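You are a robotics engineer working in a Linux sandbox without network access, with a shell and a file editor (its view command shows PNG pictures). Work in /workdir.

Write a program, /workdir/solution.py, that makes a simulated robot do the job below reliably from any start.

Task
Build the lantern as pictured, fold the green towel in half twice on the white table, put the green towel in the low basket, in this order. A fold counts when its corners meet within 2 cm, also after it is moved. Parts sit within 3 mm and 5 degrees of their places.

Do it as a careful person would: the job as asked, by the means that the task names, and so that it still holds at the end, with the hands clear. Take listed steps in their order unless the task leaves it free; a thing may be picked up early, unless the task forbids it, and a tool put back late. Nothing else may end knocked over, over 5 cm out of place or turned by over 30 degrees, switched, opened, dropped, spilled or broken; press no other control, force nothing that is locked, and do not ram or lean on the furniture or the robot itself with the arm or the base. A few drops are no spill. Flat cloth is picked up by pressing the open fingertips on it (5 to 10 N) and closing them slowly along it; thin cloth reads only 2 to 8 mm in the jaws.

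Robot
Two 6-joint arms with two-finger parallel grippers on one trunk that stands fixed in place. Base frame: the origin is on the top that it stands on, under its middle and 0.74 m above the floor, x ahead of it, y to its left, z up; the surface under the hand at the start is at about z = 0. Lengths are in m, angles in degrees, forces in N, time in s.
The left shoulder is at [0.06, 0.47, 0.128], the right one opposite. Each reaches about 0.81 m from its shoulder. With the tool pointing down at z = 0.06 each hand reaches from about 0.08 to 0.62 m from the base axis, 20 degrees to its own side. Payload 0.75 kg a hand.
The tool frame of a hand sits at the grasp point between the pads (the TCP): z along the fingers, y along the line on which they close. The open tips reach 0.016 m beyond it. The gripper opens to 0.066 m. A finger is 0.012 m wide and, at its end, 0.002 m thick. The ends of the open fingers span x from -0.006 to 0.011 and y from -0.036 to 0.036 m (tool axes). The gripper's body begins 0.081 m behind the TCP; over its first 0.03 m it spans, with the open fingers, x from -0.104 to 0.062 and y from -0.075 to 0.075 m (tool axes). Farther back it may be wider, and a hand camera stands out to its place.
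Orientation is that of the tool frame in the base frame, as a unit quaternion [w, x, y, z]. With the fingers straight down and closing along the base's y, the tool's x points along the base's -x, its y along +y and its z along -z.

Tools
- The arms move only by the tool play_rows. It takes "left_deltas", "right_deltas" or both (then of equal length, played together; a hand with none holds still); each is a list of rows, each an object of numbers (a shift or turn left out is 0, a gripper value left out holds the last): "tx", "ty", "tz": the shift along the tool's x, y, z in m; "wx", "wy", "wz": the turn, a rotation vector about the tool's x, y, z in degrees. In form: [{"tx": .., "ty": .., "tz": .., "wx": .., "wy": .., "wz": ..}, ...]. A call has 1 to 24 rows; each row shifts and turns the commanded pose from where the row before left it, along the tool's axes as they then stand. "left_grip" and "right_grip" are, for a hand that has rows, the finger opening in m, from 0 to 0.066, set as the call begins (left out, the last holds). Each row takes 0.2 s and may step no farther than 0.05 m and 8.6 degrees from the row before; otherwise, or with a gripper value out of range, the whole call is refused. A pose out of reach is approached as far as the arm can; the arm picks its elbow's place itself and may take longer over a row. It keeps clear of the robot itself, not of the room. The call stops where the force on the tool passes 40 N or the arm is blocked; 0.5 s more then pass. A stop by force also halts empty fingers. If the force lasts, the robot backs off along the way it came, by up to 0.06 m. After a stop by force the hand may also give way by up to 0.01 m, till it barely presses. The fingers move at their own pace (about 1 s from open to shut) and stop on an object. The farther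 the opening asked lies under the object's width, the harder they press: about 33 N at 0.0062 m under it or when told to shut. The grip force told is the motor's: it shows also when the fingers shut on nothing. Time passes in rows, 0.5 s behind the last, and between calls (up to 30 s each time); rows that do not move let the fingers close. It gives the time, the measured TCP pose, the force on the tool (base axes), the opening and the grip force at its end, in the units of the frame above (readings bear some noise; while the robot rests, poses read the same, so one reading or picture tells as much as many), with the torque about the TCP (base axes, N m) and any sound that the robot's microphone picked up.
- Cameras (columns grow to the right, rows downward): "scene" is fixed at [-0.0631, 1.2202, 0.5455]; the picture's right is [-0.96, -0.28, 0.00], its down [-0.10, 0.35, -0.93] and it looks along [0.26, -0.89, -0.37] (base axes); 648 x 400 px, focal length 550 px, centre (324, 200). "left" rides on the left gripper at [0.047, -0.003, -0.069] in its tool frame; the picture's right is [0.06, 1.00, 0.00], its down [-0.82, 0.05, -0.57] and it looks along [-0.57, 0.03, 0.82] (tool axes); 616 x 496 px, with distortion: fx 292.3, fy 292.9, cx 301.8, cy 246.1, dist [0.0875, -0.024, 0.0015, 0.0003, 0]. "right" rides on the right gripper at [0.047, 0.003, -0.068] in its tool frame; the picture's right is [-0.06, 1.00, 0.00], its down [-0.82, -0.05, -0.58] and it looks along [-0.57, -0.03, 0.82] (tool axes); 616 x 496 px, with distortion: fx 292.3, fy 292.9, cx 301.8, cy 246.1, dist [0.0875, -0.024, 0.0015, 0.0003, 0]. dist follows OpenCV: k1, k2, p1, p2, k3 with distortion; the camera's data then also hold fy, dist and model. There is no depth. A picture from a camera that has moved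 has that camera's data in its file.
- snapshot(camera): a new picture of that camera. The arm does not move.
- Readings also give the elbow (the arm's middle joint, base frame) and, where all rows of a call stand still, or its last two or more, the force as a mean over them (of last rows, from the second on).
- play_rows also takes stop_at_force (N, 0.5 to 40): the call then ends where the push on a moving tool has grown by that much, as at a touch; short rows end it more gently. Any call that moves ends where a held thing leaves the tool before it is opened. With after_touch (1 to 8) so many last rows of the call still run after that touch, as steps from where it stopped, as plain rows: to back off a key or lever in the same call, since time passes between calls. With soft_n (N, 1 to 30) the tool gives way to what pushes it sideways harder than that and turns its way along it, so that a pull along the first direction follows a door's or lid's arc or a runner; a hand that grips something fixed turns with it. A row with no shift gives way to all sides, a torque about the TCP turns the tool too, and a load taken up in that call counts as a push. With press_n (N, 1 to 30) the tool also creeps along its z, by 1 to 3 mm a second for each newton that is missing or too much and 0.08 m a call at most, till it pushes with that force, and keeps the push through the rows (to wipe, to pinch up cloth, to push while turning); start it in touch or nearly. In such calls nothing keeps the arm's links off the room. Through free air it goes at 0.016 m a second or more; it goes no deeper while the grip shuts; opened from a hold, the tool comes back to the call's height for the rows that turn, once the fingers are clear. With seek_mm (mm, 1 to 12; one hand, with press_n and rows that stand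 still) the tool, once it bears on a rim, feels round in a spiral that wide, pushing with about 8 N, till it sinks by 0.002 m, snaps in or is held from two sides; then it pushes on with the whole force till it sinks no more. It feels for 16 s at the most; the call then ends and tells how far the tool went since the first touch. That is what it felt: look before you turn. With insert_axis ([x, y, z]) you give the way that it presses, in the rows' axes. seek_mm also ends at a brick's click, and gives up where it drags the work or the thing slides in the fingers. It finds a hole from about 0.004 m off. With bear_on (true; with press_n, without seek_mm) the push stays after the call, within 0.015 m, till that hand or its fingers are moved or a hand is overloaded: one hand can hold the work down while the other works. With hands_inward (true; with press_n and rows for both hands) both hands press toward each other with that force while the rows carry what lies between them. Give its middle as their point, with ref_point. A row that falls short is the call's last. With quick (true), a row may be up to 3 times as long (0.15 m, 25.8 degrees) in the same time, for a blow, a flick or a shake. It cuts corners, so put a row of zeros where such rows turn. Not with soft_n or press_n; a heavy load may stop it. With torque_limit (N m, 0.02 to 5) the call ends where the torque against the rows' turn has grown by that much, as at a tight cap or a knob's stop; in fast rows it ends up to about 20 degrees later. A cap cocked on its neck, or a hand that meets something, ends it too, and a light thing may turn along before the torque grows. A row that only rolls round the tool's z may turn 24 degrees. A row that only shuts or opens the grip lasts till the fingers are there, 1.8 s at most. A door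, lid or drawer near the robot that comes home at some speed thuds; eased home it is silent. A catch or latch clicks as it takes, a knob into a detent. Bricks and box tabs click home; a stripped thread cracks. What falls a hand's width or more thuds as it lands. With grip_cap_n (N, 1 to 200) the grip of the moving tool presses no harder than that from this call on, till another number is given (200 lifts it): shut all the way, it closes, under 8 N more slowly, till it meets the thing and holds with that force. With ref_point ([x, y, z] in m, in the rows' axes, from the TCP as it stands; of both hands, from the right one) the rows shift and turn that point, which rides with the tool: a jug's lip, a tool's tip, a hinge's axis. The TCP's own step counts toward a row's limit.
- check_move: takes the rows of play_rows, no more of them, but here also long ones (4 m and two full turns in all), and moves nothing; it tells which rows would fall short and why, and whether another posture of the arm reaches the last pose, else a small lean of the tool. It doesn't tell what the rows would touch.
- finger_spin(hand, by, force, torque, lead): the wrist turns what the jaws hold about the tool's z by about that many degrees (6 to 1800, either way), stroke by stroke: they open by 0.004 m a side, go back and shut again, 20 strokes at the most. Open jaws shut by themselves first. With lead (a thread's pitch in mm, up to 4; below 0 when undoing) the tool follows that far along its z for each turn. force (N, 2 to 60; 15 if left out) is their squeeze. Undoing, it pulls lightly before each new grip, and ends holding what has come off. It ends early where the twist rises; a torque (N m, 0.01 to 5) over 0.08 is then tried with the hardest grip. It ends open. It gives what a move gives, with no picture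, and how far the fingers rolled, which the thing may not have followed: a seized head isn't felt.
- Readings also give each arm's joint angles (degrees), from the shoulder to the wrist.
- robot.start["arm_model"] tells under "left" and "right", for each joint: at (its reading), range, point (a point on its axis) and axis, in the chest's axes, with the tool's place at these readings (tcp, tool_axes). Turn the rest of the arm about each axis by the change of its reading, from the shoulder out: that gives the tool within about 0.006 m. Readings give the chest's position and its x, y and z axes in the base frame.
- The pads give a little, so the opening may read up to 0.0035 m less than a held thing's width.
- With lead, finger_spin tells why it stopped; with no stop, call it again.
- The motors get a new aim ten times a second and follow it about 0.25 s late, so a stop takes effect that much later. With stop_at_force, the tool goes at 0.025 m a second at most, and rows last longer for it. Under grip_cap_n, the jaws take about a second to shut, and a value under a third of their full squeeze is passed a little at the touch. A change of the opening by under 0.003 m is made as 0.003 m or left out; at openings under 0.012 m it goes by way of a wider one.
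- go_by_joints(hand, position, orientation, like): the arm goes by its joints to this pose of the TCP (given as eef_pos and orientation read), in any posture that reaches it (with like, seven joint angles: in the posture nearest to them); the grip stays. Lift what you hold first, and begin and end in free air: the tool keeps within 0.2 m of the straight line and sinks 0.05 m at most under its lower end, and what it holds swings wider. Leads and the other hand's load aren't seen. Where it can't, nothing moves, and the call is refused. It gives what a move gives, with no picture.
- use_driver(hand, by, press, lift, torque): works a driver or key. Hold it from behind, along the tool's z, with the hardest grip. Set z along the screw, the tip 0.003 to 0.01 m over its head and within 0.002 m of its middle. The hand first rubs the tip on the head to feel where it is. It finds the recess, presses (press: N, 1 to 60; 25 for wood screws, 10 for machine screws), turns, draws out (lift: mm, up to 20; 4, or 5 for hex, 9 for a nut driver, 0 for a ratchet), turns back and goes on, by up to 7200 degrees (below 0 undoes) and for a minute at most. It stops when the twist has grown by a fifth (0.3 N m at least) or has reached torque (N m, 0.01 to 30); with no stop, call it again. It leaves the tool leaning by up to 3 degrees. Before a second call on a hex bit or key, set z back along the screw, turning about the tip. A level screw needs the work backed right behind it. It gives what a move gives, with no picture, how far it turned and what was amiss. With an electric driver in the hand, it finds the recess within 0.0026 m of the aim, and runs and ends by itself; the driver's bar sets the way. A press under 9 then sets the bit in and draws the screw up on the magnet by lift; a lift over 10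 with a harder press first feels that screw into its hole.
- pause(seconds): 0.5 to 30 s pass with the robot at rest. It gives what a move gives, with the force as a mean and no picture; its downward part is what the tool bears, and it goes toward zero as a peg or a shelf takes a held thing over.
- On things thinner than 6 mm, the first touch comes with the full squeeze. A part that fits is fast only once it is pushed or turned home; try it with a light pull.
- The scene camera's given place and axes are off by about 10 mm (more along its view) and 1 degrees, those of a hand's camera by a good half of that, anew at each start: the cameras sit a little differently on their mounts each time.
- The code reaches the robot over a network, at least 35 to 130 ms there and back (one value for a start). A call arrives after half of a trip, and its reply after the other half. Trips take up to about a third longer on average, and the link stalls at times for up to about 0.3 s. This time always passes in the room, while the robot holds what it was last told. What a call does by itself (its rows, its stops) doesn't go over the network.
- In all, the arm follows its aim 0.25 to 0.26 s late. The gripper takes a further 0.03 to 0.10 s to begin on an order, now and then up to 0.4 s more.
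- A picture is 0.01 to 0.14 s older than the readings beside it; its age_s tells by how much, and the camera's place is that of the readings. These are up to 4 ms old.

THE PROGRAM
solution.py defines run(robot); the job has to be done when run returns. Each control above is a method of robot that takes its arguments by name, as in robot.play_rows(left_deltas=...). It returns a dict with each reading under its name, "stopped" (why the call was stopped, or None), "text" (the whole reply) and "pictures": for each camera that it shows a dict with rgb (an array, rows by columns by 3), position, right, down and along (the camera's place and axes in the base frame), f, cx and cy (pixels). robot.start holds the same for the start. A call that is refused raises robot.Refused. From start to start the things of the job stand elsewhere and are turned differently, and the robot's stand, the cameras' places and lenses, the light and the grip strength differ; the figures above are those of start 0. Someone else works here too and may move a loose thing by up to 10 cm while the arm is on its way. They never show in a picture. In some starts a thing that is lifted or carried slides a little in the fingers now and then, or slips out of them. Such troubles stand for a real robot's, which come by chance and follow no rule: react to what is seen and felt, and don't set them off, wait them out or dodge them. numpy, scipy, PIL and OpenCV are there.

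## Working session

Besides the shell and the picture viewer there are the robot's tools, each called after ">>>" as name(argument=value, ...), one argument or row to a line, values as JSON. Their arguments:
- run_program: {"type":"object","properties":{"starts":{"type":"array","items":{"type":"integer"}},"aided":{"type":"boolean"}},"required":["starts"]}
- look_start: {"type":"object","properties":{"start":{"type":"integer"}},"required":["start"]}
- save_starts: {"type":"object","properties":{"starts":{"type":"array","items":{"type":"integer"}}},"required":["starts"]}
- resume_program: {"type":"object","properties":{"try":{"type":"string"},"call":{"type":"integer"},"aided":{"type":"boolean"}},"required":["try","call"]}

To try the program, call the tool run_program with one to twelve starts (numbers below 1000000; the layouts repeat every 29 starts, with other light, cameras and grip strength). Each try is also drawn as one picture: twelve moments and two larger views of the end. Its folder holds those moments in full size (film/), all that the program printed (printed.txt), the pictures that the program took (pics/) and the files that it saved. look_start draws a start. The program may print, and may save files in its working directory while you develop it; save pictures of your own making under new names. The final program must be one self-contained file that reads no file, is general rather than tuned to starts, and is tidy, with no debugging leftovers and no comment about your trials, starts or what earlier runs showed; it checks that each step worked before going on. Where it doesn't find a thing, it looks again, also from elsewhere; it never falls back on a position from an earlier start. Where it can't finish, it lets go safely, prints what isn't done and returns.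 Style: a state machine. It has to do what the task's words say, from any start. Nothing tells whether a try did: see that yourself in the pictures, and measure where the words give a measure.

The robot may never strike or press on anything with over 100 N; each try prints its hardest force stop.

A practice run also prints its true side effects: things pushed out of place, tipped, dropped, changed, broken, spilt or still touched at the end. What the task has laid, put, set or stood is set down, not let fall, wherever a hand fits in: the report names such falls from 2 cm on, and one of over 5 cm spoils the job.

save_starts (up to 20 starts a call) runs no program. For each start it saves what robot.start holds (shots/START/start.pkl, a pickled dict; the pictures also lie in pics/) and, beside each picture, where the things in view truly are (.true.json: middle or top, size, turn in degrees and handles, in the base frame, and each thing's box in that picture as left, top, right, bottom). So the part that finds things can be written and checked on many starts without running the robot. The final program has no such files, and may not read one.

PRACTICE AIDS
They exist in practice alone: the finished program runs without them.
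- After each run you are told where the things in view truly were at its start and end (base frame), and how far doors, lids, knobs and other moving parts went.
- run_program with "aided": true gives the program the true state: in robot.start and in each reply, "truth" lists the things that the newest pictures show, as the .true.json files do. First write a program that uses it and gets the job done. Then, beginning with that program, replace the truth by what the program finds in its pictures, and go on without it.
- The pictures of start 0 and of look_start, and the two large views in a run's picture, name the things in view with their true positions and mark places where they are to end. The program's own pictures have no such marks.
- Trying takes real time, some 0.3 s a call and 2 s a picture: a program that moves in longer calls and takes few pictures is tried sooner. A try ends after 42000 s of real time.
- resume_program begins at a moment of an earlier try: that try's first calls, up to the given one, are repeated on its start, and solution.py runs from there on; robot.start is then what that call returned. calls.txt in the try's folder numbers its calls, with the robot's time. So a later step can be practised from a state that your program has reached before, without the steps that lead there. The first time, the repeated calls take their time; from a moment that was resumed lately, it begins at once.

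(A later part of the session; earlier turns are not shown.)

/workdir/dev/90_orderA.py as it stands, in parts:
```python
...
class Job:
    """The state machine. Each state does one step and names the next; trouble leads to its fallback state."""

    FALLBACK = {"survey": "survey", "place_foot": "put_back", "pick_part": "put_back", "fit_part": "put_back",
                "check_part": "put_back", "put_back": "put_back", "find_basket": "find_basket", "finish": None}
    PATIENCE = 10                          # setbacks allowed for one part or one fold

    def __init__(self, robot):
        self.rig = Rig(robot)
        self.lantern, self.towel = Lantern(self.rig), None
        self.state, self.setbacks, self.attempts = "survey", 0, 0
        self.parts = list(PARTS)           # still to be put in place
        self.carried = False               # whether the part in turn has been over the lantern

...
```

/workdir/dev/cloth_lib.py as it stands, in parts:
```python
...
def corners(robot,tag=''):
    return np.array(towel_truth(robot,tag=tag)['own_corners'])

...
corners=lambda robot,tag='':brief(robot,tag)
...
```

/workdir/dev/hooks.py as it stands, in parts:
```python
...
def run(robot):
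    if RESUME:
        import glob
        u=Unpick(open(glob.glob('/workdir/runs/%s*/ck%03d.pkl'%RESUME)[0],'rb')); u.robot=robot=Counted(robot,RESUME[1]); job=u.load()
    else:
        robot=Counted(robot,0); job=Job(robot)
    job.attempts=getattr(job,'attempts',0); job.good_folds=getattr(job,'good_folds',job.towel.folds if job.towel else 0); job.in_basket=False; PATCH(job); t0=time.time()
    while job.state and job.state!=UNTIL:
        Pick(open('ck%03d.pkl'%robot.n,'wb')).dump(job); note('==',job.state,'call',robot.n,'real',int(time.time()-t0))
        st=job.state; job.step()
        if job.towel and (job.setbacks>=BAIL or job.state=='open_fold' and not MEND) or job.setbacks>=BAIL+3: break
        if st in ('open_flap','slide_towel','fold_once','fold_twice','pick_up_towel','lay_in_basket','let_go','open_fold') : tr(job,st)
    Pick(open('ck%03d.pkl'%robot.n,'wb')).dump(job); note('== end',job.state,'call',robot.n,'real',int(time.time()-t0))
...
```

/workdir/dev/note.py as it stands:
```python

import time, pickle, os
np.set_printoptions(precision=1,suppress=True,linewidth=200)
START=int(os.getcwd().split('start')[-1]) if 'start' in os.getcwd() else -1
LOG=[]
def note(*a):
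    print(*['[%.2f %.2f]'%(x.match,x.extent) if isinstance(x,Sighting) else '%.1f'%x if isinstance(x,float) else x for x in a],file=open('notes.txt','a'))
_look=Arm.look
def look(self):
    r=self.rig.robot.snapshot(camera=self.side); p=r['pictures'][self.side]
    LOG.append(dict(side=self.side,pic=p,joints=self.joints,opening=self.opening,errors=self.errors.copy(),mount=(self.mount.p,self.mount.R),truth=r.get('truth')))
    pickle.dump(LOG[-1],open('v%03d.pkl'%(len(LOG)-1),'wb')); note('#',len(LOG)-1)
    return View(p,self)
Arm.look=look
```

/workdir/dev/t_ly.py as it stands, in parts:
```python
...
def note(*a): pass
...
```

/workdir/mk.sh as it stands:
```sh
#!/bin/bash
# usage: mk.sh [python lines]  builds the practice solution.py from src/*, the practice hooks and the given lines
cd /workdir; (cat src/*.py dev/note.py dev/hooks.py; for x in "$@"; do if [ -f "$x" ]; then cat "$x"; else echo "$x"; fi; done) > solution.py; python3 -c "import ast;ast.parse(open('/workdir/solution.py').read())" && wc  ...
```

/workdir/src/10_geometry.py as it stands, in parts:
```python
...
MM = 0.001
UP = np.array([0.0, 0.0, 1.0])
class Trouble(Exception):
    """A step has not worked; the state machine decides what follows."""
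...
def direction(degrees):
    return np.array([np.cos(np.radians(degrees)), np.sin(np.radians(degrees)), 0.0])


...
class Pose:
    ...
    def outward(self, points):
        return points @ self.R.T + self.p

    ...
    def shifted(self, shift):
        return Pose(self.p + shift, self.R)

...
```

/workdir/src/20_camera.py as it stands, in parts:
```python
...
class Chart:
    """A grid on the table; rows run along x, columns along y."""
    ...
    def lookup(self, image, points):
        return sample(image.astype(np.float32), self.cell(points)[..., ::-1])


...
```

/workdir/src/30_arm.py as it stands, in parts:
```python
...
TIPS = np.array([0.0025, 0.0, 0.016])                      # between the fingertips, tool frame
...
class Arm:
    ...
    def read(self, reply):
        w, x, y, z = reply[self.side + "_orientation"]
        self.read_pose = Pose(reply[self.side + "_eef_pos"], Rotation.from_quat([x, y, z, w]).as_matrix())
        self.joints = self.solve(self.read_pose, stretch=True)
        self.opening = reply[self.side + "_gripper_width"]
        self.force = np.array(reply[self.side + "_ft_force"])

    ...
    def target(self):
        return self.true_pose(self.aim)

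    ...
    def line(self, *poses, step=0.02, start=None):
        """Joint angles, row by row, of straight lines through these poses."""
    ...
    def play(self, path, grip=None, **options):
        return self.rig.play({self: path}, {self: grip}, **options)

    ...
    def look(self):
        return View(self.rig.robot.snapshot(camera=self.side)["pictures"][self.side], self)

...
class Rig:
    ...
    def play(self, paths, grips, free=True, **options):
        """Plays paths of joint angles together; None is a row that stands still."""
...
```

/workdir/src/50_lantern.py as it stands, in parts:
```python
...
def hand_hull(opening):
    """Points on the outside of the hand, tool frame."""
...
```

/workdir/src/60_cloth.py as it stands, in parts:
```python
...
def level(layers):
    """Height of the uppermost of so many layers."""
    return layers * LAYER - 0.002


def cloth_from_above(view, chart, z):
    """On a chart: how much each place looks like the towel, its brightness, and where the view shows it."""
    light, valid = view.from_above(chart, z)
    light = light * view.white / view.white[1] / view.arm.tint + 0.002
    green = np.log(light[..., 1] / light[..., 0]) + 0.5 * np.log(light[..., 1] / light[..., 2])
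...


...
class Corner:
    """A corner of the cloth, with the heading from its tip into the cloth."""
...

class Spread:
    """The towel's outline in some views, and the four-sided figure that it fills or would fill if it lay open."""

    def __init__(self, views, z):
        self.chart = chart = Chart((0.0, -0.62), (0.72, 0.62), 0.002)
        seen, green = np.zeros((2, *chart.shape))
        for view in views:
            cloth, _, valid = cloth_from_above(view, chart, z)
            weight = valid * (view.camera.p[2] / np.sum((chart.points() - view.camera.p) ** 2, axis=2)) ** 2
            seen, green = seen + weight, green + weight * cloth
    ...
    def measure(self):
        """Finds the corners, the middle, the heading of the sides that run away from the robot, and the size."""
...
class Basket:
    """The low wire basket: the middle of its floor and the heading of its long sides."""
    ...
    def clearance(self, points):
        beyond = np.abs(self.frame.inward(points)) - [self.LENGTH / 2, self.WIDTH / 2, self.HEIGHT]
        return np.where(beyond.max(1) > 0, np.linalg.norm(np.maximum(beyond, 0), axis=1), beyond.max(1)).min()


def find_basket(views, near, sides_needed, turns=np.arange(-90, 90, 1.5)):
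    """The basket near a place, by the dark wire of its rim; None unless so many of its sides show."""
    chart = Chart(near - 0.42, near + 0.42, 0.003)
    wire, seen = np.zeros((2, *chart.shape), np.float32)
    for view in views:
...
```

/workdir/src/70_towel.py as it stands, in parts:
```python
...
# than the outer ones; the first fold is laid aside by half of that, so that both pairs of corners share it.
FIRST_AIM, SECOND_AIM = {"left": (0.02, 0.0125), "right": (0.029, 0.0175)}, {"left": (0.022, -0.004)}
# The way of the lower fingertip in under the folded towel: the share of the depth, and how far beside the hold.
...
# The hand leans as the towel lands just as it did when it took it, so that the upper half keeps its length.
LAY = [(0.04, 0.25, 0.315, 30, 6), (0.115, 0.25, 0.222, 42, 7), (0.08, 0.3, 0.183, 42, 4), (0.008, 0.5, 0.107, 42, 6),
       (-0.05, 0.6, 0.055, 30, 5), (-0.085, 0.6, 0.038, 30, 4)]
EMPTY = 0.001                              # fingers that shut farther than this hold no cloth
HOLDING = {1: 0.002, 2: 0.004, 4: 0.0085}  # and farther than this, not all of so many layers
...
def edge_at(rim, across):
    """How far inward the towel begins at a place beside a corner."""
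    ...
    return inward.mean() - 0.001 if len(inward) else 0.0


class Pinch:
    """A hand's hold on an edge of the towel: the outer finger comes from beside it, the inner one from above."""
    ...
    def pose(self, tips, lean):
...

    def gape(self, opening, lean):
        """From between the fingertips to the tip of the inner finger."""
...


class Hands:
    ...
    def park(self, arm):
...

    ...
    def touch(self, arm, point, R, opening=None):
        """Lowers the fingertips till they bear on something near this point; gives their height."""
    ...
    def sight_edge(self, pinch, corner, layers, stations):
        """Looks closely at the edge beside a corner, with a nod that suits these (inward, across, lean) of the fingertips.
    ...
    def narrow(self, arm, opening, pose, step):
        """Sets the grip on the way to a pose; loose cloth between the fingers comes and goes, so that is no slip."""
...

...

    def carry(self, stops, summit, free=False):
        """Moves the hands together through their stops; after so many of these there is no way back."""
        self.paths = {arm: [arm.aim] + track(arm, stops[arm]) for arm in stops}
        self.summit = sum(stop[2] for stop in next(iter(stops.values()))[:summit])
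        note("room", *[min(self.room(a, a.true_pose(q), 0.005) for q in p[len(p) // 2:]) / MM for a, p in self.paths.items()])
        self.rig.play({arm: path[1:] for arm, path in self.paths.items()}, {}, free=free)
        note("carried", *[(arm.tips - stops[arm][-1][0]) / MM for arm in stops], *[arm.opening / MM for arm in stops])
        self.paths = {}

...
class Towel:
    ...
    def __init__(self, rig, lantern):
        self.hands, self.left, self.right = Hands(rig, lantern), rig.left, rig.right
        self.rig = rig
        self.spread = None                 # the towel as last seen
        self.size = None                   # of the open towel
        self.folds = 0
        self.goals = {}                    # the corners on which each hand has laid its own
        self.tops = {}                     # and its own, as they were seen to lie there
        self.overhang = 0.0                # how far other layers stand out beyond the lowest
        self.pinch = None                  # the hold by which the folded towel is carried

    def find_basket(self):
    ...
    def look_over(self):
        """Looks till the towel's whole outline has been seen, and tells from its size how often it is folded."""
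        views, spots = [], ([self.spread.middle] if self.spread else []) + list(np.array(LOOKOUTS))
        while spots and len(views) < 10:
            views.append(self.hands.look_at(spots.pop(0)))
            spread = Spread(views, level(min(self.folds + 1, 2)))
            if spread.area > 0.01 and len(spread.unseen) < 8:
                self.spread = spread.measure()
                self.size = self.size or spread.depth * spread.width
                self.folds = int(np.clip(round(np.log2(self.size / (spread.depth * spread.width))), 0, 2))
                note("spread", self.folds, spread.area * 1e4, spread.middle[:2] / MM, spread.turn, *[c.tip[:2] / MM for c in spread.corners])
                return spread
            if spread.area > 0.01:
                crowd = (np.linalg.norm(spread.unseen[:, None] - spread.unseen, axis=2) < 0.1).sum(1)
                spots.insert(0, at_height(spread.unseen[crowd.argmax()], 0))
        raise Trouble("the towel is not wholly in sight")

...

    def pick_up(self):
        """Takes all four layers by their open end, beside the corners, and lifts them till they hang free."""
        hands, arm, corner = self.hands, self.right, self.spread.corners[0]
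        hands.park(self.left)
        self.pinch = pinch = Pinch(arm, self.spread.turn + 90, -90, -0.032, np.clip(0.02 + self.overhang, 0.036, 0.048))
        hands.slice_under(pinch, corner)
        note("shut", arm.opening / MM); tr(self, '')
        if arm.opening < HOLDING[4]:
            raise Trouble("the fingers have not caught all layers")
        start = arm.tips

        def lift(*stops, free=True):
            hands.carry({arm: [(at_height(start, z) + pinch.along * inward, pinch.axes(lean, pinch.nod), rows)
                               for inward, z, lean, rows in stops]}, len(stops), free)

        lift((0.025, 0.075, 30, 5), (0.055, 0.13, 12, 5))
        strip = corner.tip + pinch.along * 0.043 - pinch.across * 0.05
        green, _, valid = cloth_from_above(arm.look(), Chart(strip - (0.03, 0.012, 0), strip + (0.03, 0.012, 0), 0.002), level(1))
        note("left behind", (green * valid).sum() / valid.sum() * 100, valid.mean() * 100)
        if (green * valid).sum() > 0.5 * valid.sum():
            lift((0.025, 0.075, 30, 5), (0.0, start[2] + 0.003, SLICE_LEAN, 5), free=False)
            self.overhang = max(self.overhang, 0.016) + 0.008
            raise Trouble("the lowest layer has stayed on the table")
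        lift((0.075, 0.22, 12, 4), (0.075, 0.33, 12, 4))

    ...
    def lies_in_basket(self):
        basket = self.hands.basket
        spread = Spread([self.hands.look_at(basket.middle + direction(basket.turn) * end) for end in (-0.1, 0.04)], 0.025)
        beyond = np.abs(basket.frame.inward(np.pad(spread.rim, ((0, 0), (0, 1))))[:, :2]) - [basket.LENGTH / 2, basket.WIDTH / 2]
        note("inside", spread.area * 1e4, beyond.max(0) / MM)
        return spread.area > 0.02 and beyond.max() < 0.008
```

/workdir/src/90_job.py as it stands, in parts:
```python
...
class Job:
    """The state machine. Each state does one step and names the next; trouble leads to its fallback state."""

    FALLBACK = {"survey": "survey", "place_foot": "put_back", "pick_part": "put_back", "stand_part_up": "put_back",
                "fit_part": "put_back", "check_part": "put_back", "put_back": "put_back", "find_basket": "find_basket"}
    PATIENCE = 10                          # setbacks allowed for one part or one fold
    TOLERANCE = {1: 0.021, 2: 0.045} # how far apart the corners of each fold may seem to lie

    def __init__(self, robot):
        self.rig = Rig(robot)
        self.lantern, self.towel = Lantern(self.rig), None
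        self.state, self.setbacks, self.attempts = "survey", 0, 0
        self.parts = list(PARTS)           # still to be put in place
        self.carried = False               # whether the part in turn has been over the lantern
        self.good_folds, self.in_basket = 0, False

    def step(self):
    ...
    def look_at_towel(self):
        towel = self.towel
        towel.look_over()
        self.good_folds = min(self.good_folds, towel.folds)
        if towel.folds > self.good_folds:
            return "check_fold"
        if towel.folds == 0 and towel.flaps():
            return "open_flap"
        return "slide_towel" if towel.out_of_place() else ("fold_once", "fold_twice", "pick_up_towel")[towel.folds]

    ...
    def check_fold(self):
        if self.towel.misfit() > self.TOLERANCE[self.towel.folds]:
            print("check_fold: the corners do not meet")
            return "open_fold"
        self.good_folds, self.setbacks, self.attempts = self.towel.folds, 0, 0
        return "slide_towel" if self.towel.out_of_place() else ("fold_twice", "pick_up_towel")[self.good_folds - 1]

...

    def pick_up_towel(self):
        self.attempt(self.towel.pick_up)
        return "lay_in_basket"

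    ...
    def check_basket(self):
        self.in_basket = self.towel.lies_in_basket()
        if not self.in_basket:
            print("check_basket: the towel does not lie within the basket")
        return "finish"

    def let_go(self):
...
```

>>> resume_program(
  try="120_start248",
  call=192,
)

```text
start 248: the program ran to its end; ended at 502 s after 108 calls; force stops 0; side effects: none; picture: runs/147_start248/film.png
truly, at the start (base frame, m): lantern foot middle [0.123, 0.089, 0.015], turned 93.0 degrees; lantern cup middle [0.277, 0.417, 0.007], turned -162.0 degrees; lantern tealight middle [0.242, 0.202, 0.009], turned -162.0 degrees; lantern glass middle [0.5, 0.201, 0.035], turned -82.0 degrees; lantern band middle [0.317, 0.298, 0.008], turned 112.0 degrees; lantern crown middle [0.159, 0.291, 0.013], turned -77.0 degrees; green towel middle [0.371, -0.112, 0.004], its own corners [[0.237, -0.346, 0.003], [0.378, -0.221, 0.008], [0.489, 0.13, 0.003], [0.402, -0.053, 0.008]], 81% lying open; white table top [0.35, -0.1, 0.0], turned -90.0 degrees; low basket top [0.363, -0.461, 0.004], turned -87.0 degrees; leaflet middle [0.627, -0.117, 0.133], turned -91.0 degrees; low basket middle [0.363, -0.461, 0.034], turned -87.0 degrees; laundry powder box middle [0.7, 0.25, 0.118], turned -90.0 degrees
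truly, at the end (base frame, m): lantern foot middle [0.389, 0.417, 0.015], turned 164.0 degrees; lantern tealight middle [0.39, 0.416, 0.037], turned -112.0 degrees; lantern glass middle [0.39, 0.418, 0.059], turned -60.0 degrees; lantern band middle [0.39, 0.417, 0.032], turned 135.0 degrees; lantern crown middle [0.389, 0.417, 0.1], turned -28.0 degrees; green towel middle [0.371, -0.112, 0.005], its own corners [[0.238, -0.346, 0.003], [0.378, -0.22, 0.008], [0.489, 0.127, 0.003], [0.4, -0.055, 0.014]], 81% lying open; white table top [0.35, -0.1, 0.0], turned -90.0 degrees; low basket top [0.363, -0.461, 0.004], turned -87.0 degrees; leaflet middle [0.627, -0.117, 0.133], turned -91.0 degrees; low basket middle [0.363, -0.461, 0.034], turned -87.0 degrees; laundry powder box middle [0.7, 0.25, 0.118], turned -90.0 degrees
```

>>> resume_program(
  try="126_start259",
  call=196,
)

```text
start 259: the program ran to its end; ended at 489 s after 102 calls; force stops 0; side effects: none; picture: runs/148_start259/film.png
truly, at the start (base frame, m): lantern foot middle [0.14, 0.176, 0.015], turned -114.0 degrees; lantern cup middle [0.246, 0.407, 0.007], turned -132.0 degrees; lantern tealight middle [0.393, 0.273, 0.009], turned -175.0 degrees; lantern glass middle [0.471, 0.173, 0.035], turned -94.0 degrees; lantern band middle [0.121, 0.298, 0.008], turned -161.0 degrees; lantern crown middle [0.375, 0.352, 0.013], turned -119.0 degrees; green towel middle [0.306, -0.111, 0.004], its own corners [[0.189, -0.354, 0.003], [0.321, -0.22, 0.008], [0.408, 0.138, 0.003], [0.334, -0.051, 0.008]], 81% lying open; white table top [0.35, -0.1, 0.0], turned -90.0 degrees; leaflet middle [0.639, -0.081, 0.133], turned -93.0 degrees; laundry powder box middle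 [0.7, 0.25, 0.118], turned -90.0 degrees; low basket middle [0.377, -0.461, 0.034], turned -90.0 degrees; parts bin middle [0.65, 0.46, 0.063], turned -90.0 degrees
truly, at the end (base frame, m): lantern foot middle [0.442, 0.451, 0.015], turned -88.0 degrees; lantern tealight middle [0.442, 0.452, 0.037], turned 173.0 degrees; lantern glass middle [0.443, 0.451, 0.059], turned -91.0 degrees; lantern band middle [0.443, 0.452, 0.032], turned -132.0 degrees; lantern crown middle [0.442, 0.451, 0.1], turned 170.0 degrees; green towel middle [0.308, -0.111, 0.005], its own corners [[0.191, -0.354, 0.003], [0.32, -0.214, 0.008], [0.407, 0.136, 0.003], [0.35, -0.058, 0.016]], 77% lying open; low basket top [0.377, -0.461, 0.004], turned -90.0 degrees; leaflet middle [0.639, -0.081, 0.133], turned -93.0 degrees; low basket middle [0.377, -0.461, 0.034], turned -90.0 degrees
```

>>> resume_program(
  try="126_start256",
  call=170,
)

```text
start 256: the program ran to its end; ended at 468 s after 99 calls; force stops 0; side effects: none; picture: runs/149_start256/film.png
truly, at the start (base frame, m): lantern foot middle [0.192, 0.168, 0.015], turned -65.0 degrees; lantern cup middle [0.369, 0.345, 0.007], turned 60.0 degrees; lantern tealight middle [0.128, 0.282, 0.009], turned -21.0 degrees; lantern glass middle [0.461, 0.279, 0.035], turned 0.0 degrees; lantern band middle [0.237, 0.439, 0.008], turned 59.0 degrees; lantern crown middle [0.489, 0.186, 0.013], turned -71.0 degrees; green towel middle [0.331, -0.11, 0.004], its own corners [[0.196, -0.343, 0.003], [0.338, -0.219, 0.008], [0.451, 0.131, 0.003], [0.363, -0.051, 0.008]], 81% lying open; white table top [0.35, -0.1, 0.0], turned -90.0 degrees; leaflet middle [0.655, -0.106, 0.133], turned -93.0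 degrees; laundry powder box middle [0.7, 0.25, 0.118], turned -90.0 degrees; low basket middle [0.384, -0.467, 0.034], turned -91.0 degrees
truly, at the end (base frame, m): lantern foot middle [0.423, 0.44, 0.015], turned -33.0 degrees; lantern cup middle [0.422, 0.44, 0.031], turned 58.0 degrees; lantern glass middle [0.422, 0.441, 0.059], turned -9.0 degrees; lantern band middle [0.423, 0.441, 0.032], turned 68.0 degrees; lantern crown middle [0.421, 0.441, 0.1], turned -74.0 degrees; green towel middle [0.336, -0.116, 0.006], its own corners [[0.196, -0.343, 0.003], [0.338, -0.219, 0.008], [0.452, 0.118, 0.003], [0.371, -0.053, 0.044]], 75% lying open; white table top [0.35, -0.1, 0.0], turned -90.0 degrees; leaflet middle [0.655, -0.106, 0.133], turned -93.0 degrees; low basket middle [0.384, -0.467, 0.034], turned -91.0 degrees
```

```bash
cd /workdir && for r in runs/14[7-9]*; do echo $r; grep -h -e LIFT -e TROUBLE $r/notes.txt; done
```

```text
runs/147_start248
LIFT right 18.0 25 0.0 touch 5.9 at 3.6 w 0.0 0.0 0.96 0.86 0.92
LIFT right 18.0 0 0.0 touch 5.8 at 4.3 w 0.0 0.0 0.88 0.79 0.88
LIFT right 18.0 -25 0.0 touch 6.0 at 5.7 w 0.0 0.0 0.86 0.86 0.92
LIFT right 18.0 0 9.0 touch 5.7 at 4.6 w 0.8 0.8 0.93 0.76 0.87
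LIFT right 18.0 0 -9.0 touch 4.7 at 4.9 w 0.0 0.0 0.92 0.82 0.93
LIFT right 26.0 0 0.0 touch 5.9 at 4.4 w 4.0 4.0 0.90 0.34 0.91
runs/148_start259
LIFT right 18.0 25 0.0 touch 7.1 at 4.7 w 2.7 2.6 0.94 0.87 0.88
LIFT right 18.0 0 0.0 touch 5.9 at 4.0 w 4.9 4.9 0.94 0.78 0.48
LIFT right 18.0 -25 0.0 touch 7.4 at 4.8 w 3.7 3.7 0.88 0.91 0.92
LIFT right 18.0 0 9.0 touch 7.1 at 4.2 w 0.0 0.0 0.93 0.40 0.79
LIFT right 18.0 0 -9.0 touch 10.2 at 4.2 w 0.0 0.0 0.95 0.94 0.82
LIFT right 26.0 0 0.0 touch 7.6 at 4.2 w 4.3 4.3 0.95 0.50 0.85
runs/149_start256
LIFT right 18.0 25 0.0 touch 6.1 at 3.8 w 4.6 4.6 0.29 - 0.17
LIFT right 18.0 0 0.0 touch 4.6 at 4.2 w 4.9 4.9 0.78 - 0.79
LIFT right 18.0 -25 0.0 touch 4.8 at 5.1 w 3.8 3.8 0.11 - 0.32
LIFT right 18.0 0 9.0 touch 4.5 at 4.7 w 5.3 5.3 0.23 - 0.79
LIFT right 18.0 0 -9.0 touch 7.3 at 3.5 w 6.3 6.3 0.76 - 0.60
```

```bash
cd /workdir && python3 - <<'EOF'
import re
def sub(f,a,b,n=1):
    s=open(f).read(); assert s.count(a)==n,(f,a,s.count(a)); open(f,'w').write(s.replace(a,b))
C,T,J='src/60_cloth.py','src/70_towel.py','src/90_job.py'
sub(C,'''class Spread:
''','''def ledge_width(view, frame, z):
    """How far the uppermost layer ends short of the outline beside a corner, by the shadow under its edge."""
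    chart = Chart(frame.p - 0.09, frame.p + 0.09, MM)
    green, bright, _ = cloth_from_above(view, chart, z)
    inward, beside, shadows = np.arange(-0.008, 0.045, MM), np.arange(0.012, 0.06, MM), []
    for skew in range(-12, 13, 3):
        lines = frame.outward(direction(0) * inward[:, None, None] + direction(skew - 90) * beside[:, None])
        greens, brights = (chart.lookup(image, lines).mean(1) for image in (green, bright))
        shadows.append((brights[5:] - brights[1:-4]) * (greens[:-5] > 0.8))
    return inward[3 + np.max(shadows, axis=0).argmax()] if np.max(shadows) > 0.2 else 0.0


class Spread:
''')
sub(C,'''        return np.where(beyond.max(1) > 0, np.linalg.norm(np.maximum(beyond, 0), axis=1), beyond.max(1)).min()
''','''        return np.where(beyond.max(1) > 0, np.linalg.norm(np.maximum(beyond, 0), axis=1), beyond.max(1)).min()

    def overstep(self, points):
        """How far beyond its walls those of the points lie that are lower than its rim."""
        beyond = np.abs(self.frame.inward(points)) - [self.LENGTH / 2, self.WIDTH / 2, self.HEIGHT]
        return beyond[beyond[:, 2] < 0.003, :2].max()
''')
sub(T,'''FIRST_AIM, SECOND_AIM = {"left": (0.02, 0.0125), "right": (0.029, 0.0175)}, {"left": (0.022, -0.004)}''',
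'''FIRST_AIM, SECOND_AIM = {"left": (0.022, 0.011), "right": (0.032, 0.016)}, {"left": (0.018, -0.004)}''')
sub(T,'''LAY = [(0.04, 0.25, 0.315, 30, 6), (0.115, 0.25, 0.222, 42, 7), (0.08, 0.3, 0.183, 42, 4), (0.008, 0.5, 0.107, 42, 6),
       (-0.05, 0.6, 0.055, 30, 5), (-0.085, 0.6, 0.038, 30, 4)]
''','''LAY = [(0.06, 0.25, 0.315, 30, 6), (0.135, 0.25, 0.222, 42, 7), (0.1, 0.3, 0.183, 42, 4), (0.028, 0.5, 0.107, 42, 6),
       (-0.03, 0.6, 0.055, 30, 5), (-0.065, 0.6, 0.038, 30, 4)]
LEDGE = 0.011                              # how far the uppermost of four layers may end short of the others
TUG_LEAN, TUG_STROKE = 15, 0.014
''')
sub(T,'''    def carry(self, stops, summit, free=False):''','''    def tug(self, pinch, pin):
        """Draws the uppermost layer toward the edge: the outer fingertip pins those that stand out, the inner one drags it."""
        arm, narrower = pinch.arm, pinch.opening - TUG_STROKE
        start = pinch.pose(pin + pinch.gape(pinch.opening, TUG_LEAN), TUG_LEAN)
        if self.basket.overstep(pin[None]) < 0 < self.basket.overstep(start.outward(hand_hull(pinch.opening))):
            raise Trouble("the basket is in the hand's way")
        arm.play(arm.line(start.shifted(UP * 0.035)), pinch.opening)
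        self.touch(arm, start.outward(TIPS), start.R)
        note("tips", (arm.target.p - start.p + pin) / MM, arm.force, "room", self.basket.overstep(start.outward(hand_hull(pinch.opening))) / MM)
        self.narrow(arm, narrower, arm.target.shifted(-pinch.gape(TUG_STROKE, TUG_LEAN)), 0.007)
        self.narrow(arm, narrower, arm.target.shifted(UP * 0.04), 0.005)

    def carry(self, stops, summit, free=False):''')
sub(T,'''        self.overhang = 0.0                # how far other layers stand out beyond the lowest
''','''        self.overhang = 0.0                # how far other layers stand out beyond the lowest
        self.open_corner = None            # where all four corners lie, when it is folded twice
''')
sub(T,'''    def pick_up(self):
        """Takes all four layers by their open end, beside the corners, and lifts them till they hang free."""
        hands, arm, corner = self.hands, self.right, self.spread.corners[0]
        hands.park(self.left)
''','''    def even_up(self, floor):
        """Draws the uppermost layer farther out if it ends short of the others; tells whether it had to."""
        pinch = Pinch(self.right, self.open_corner.inward + 45, -90, -0.022, opening=0.032)
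        self.hands.park(self.left)
        frame, rim = self.hands.sight_edge(pinch, self.open_corner, 4, [(0.02, pinch.aside, TUG_LEAN)])
        self.open_corner.tip = frame.p
        ledge = ledge_width(self.right.look(), frame, floor + level(4))
        note("ledge", ledge / MM)
        if ledge > LEDGE:
            self.hands.tug(pinch, frame.outward(np.array([edge_at(rim, pinch.aside) + 0.005, pinch.aside, floor + 0.011])))
        return ledge > LEDGE

    def pick_up(self):
        """Takes all four layers by their open end, beside the corners, and lifts them till they hang free."""
        hands, arm, corner = self.hands, self.right, self.open_corner
''')
sub(T,'''                note("spread", self.folds''','''                self.open_corner = Corner(spread.corners[0].tip, spread.turn + 45)
                note("spread", self.folds''')
sub(T,'''        beyond = np.abs(basket.frame.inward(np.pad(spread.rim, ((0, 0), (0, 1))))[:, :2]) - [basket.LENGTH / 2, basket.WIDTH / 2]
        note("inside", spread.area * 1e4, beyond.max(0) / MM)
        return spread.area > 0.02 and beyond.max() < 0.008''','''        note("inside", spread.area * 1e4, basket.overstep(np.pad(spread.rim, ((0, 0), (0, 1)))) / MM)
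        if spread.area < 0.02 or basket.overstep(np.pad(spread.rim, ((0, 0), (0, 1)))) > 0.008:
            return False
        self.open_corner = Corner(spread.measure().corners[3].tip, spread.turn - 45)
        return True''')
sub(J,'''"put_back": "put_back", "find_basket": "find_basket"}''','''"put_back": "put_back", "find_basket": "find_basket",
                "even_on_table": "pick_up_towel", "check_basket": "finish", "even_in_basket": "finish"}''')
sub(J,'''    TOLERANCE = {1: 0.021, 2: 0.045} # how far apart the corners of each fold may seem to lie
''','''    TOLERANCE = {1: 0.021, 2: 0.045}       # how far apart the corners of each fold may seem to lie
    TUGS = 4                               # at the uppermost layer, in one place
''')
sub(J,'''        self.good_folds, self.in_basket = 0, False
''','''        self.good_folds, self.tugs, self.in_basket = 0, 0, False
''')
sub(J,'''        self.good_folds = min(self.good_folds, towel.folds)
''','''        if self.good_folds == 2 and towel.hands.basket.overstep(towel.spread.middle[None]) < 0:
            return "check_basket"
        self.good_folds, self.tugs = min(self.good_folds, towel.folds), 0
''')
sub(J,'''("fold_once", "fold_twice", "pick_up_towel")[towel.folds]''','''("fold_once", "fold_twice", "even_on_table")[towel.folds]''')
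sub(J,'''("fold_twice", "pick_up_towel")[self.good_folds - 1]''','''("fold_twice", "even_on_table")[self.good_folds - 1]''')
sub(J,'''    def pick_up_towel(self):''','''    def even_on_table(self):
        self.tugs += 1
        return "even_on_table" if self.towel.even_up(0.0) and self.tugs < self.TUGS else "pick_up_towel"

    def pick_up_towel(self):''')
sub(J,'''        self.in_basket = self.towel.lies_in_basket()
        if not self.in_basket:
            print("check_basket: the towel does not lie within the basket")
        return "finish"
''','''        self.in_basket, self.tugs = self.towel.lies_in_basket(), 0
        return "even_in_basket" if self.in_basket else "finish"

    def even_in_basket(self):
        self.tugs += 1
        return "even_in_basket" if self.towel.even_up(Basket.FLOOR) and self.tugs < self.TUGS else "finish"
''')
sub('dev/hooks.py',"'let_go','open_fold')","'let_go','open_fold','even_on_table','even_in_basket')")
EOF
cat > dev/tb.py <<'EOF'
# corner offsets from the second fold on
import sys,glob,re,numpy as np
for d in sorted(sum([glob.glob('/workdir/runs/%s*'%a) for a in sys.argv[1:]],[])):
    out=[]; tag=''; st=''; last=None; two=False
    for l in list(open(d+'/notes.txt'))+['== end']:
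        l=re.sub(' +',' ',l).replace('[ ','[').replace(' ]',']').strip()
        if l.startswith('=='):
            if last is not None and st!='pick_up_towel' and np.ptp(last[:,:2],axis=0).max()<80:
                c=last; e=c-c[0]; e=np.c_[-e[:,0],-e[:,1]] if c[0,1]<-300 else np.c_[-e[:,1],e[:,0]]
                if not (st.startswith('even') and 'F' not in tag): out.append('%s%s p%d,%d,%d l%d,%d,%d M%d'%({'fold_twice':'F2','slide_towel':'sl','lay_in_basket':'\n      BASKET'}.get(st,'tug' if st.startswith('even') else st),tag,*e[1:,0],*e[1:,1],max(np.linalg.norm((a-b)[:2]) for a in c for b in c)))
                else: out.append(tag)
            elif '!' in tag or st=='pick_up_towel': out.append(st[:4]+tag)
            st=l.split()[1]; last=None; tag=''
        elif l.startswith('TRUTH'): last=np.array([list(map(int,p.split(','))) for p in l.split()[1:5]])
        elif l.startswith('ledge'): tag+=' L%.0f'%float(l.split()[1])
        elif l.startswith('shut') and st in('pick_up_towel',): tag+=' w'+l.split()[1]
        elif l.startswith('tips'): f=re.findall(r'\[(.*?)\]',l); tag+=' F%.0f'%float(f[1].split()[2])+(' r%.0f'%-float(l.split()[-1]) if st=='even_in_basket' else '')
        elif l.startswith('TROUBLE'): tag+=' !'+l[8:50]
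    print(d[-3:],' |'.join(out))
EOF
./mk.sh "BAIL=5"
```

```text
2320 solution.py
```

```bash
cd /workdir && ./mk.sh "BAIL=5" "resume_from({253:('126_start253',326),255:('126_start255',317)})"
```

```text
2321 solution.py
```

>>> resume_program(
  try="126_start255",
  call=317,
  aided=true,
)

```text
start 255: the program ran to its end; ended at 686 s after 99 calls; force stops 0; side effects: none; picture: runs/150_start255/film.png
truly, at the start (base frame, m): lantern foot middle [0.112, 0.094, 0.015], turned -138.0 degrees; lantern cup middle [0.392, 0.319, 0.007], turned 46.0 degrees; lantern tealight middle [0.264, 0.349, 0.009], turned -99.0 degrees; lantern glass middle [0.342, 0.215, 0.035], turned -153.0 degrees; lantern band middle [0.484, 0.29, 0.008], turned -105.0 degrees; lantern crown middle [0.096, 0.332, 0.013], turned 93.0 degrees; green towel middle [0.379, -0.098, 0.004], its own corners [[0.244, -0.331, 0.003], [0.386, -0.207, 0.008], [0.499, 0.143, 0.003], [0.411, -0.039, 0.008]], 81% lying open; white table top [0.35, -0.1, 0.0], turned -90.0 degrees; low basket top [0.374, -0.463, 0.004], turned -92.0 degrees; leaflet middle [0.652, -0.12, 0.133], turned -86.0 degrees; laundry powder box middle [0.7, 0.25, 0.118], turned -90.0 degrees; low basket middle [0.374, -0.463, 0.034], turned -92.0 degrees
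truly, at the end (base frame, m): lantern foot middle [0.334, 0.431, 0.015], turned -42.0 degrees; lantern glass middle [0.334, 0.432, 0.059], turned -174.0 degrees; lantern band middle [0.333, 0.433, 0.032], turned -90.0 degrees; lantern crown middle [0.335, 0.432, 0.1], turned 162.0 degrees; green towel middle [0.369, -0.461, 0.016], its own corners [[0.263, -0.389, 0.007], [0.258, -0.391, 0.012], [0.26, -0.395, 0.019], [0.269, -0.382, 0.024]], 27% lying open; white table top [0.35, -0.1, 0.0], turned -90.0 degrees; low basket top [0.374, -0.463, 0.004], turned -92.0 degrees; low basket middle [0.374, -0.463, 0.034], turned -92.0 degrees; parts bin middle [0.395, -0.66, 0.063], turned -90.0 degrees; parts bin middle [0.65, 0.46, 0.063], turned -90.0 degrees; fabric softener middle [0.7, -0.45, 0.132], turned -90.0 degrees
Done.
```

```bash
cd /workdir && python3 dev/tb.py 150; tail -3 runs/150*/printed.txt
```

```text
255 tug L21 F6 p13,12,-3 l7,7,-5 M20 |tug L14 F8 p12,13,1 l8,8,-5 M17 | L11 |pick w10.3 |
      BASKET p5,4,-13 l1,6,-8 M22 |tug L18 F10 r29 p5,3,-6 l2,6,-7 M15 | L10
Done.
```

```bash
cd /workdir && ./mk.sh "BAIL=6"
```

```text
2320 solution.py
```

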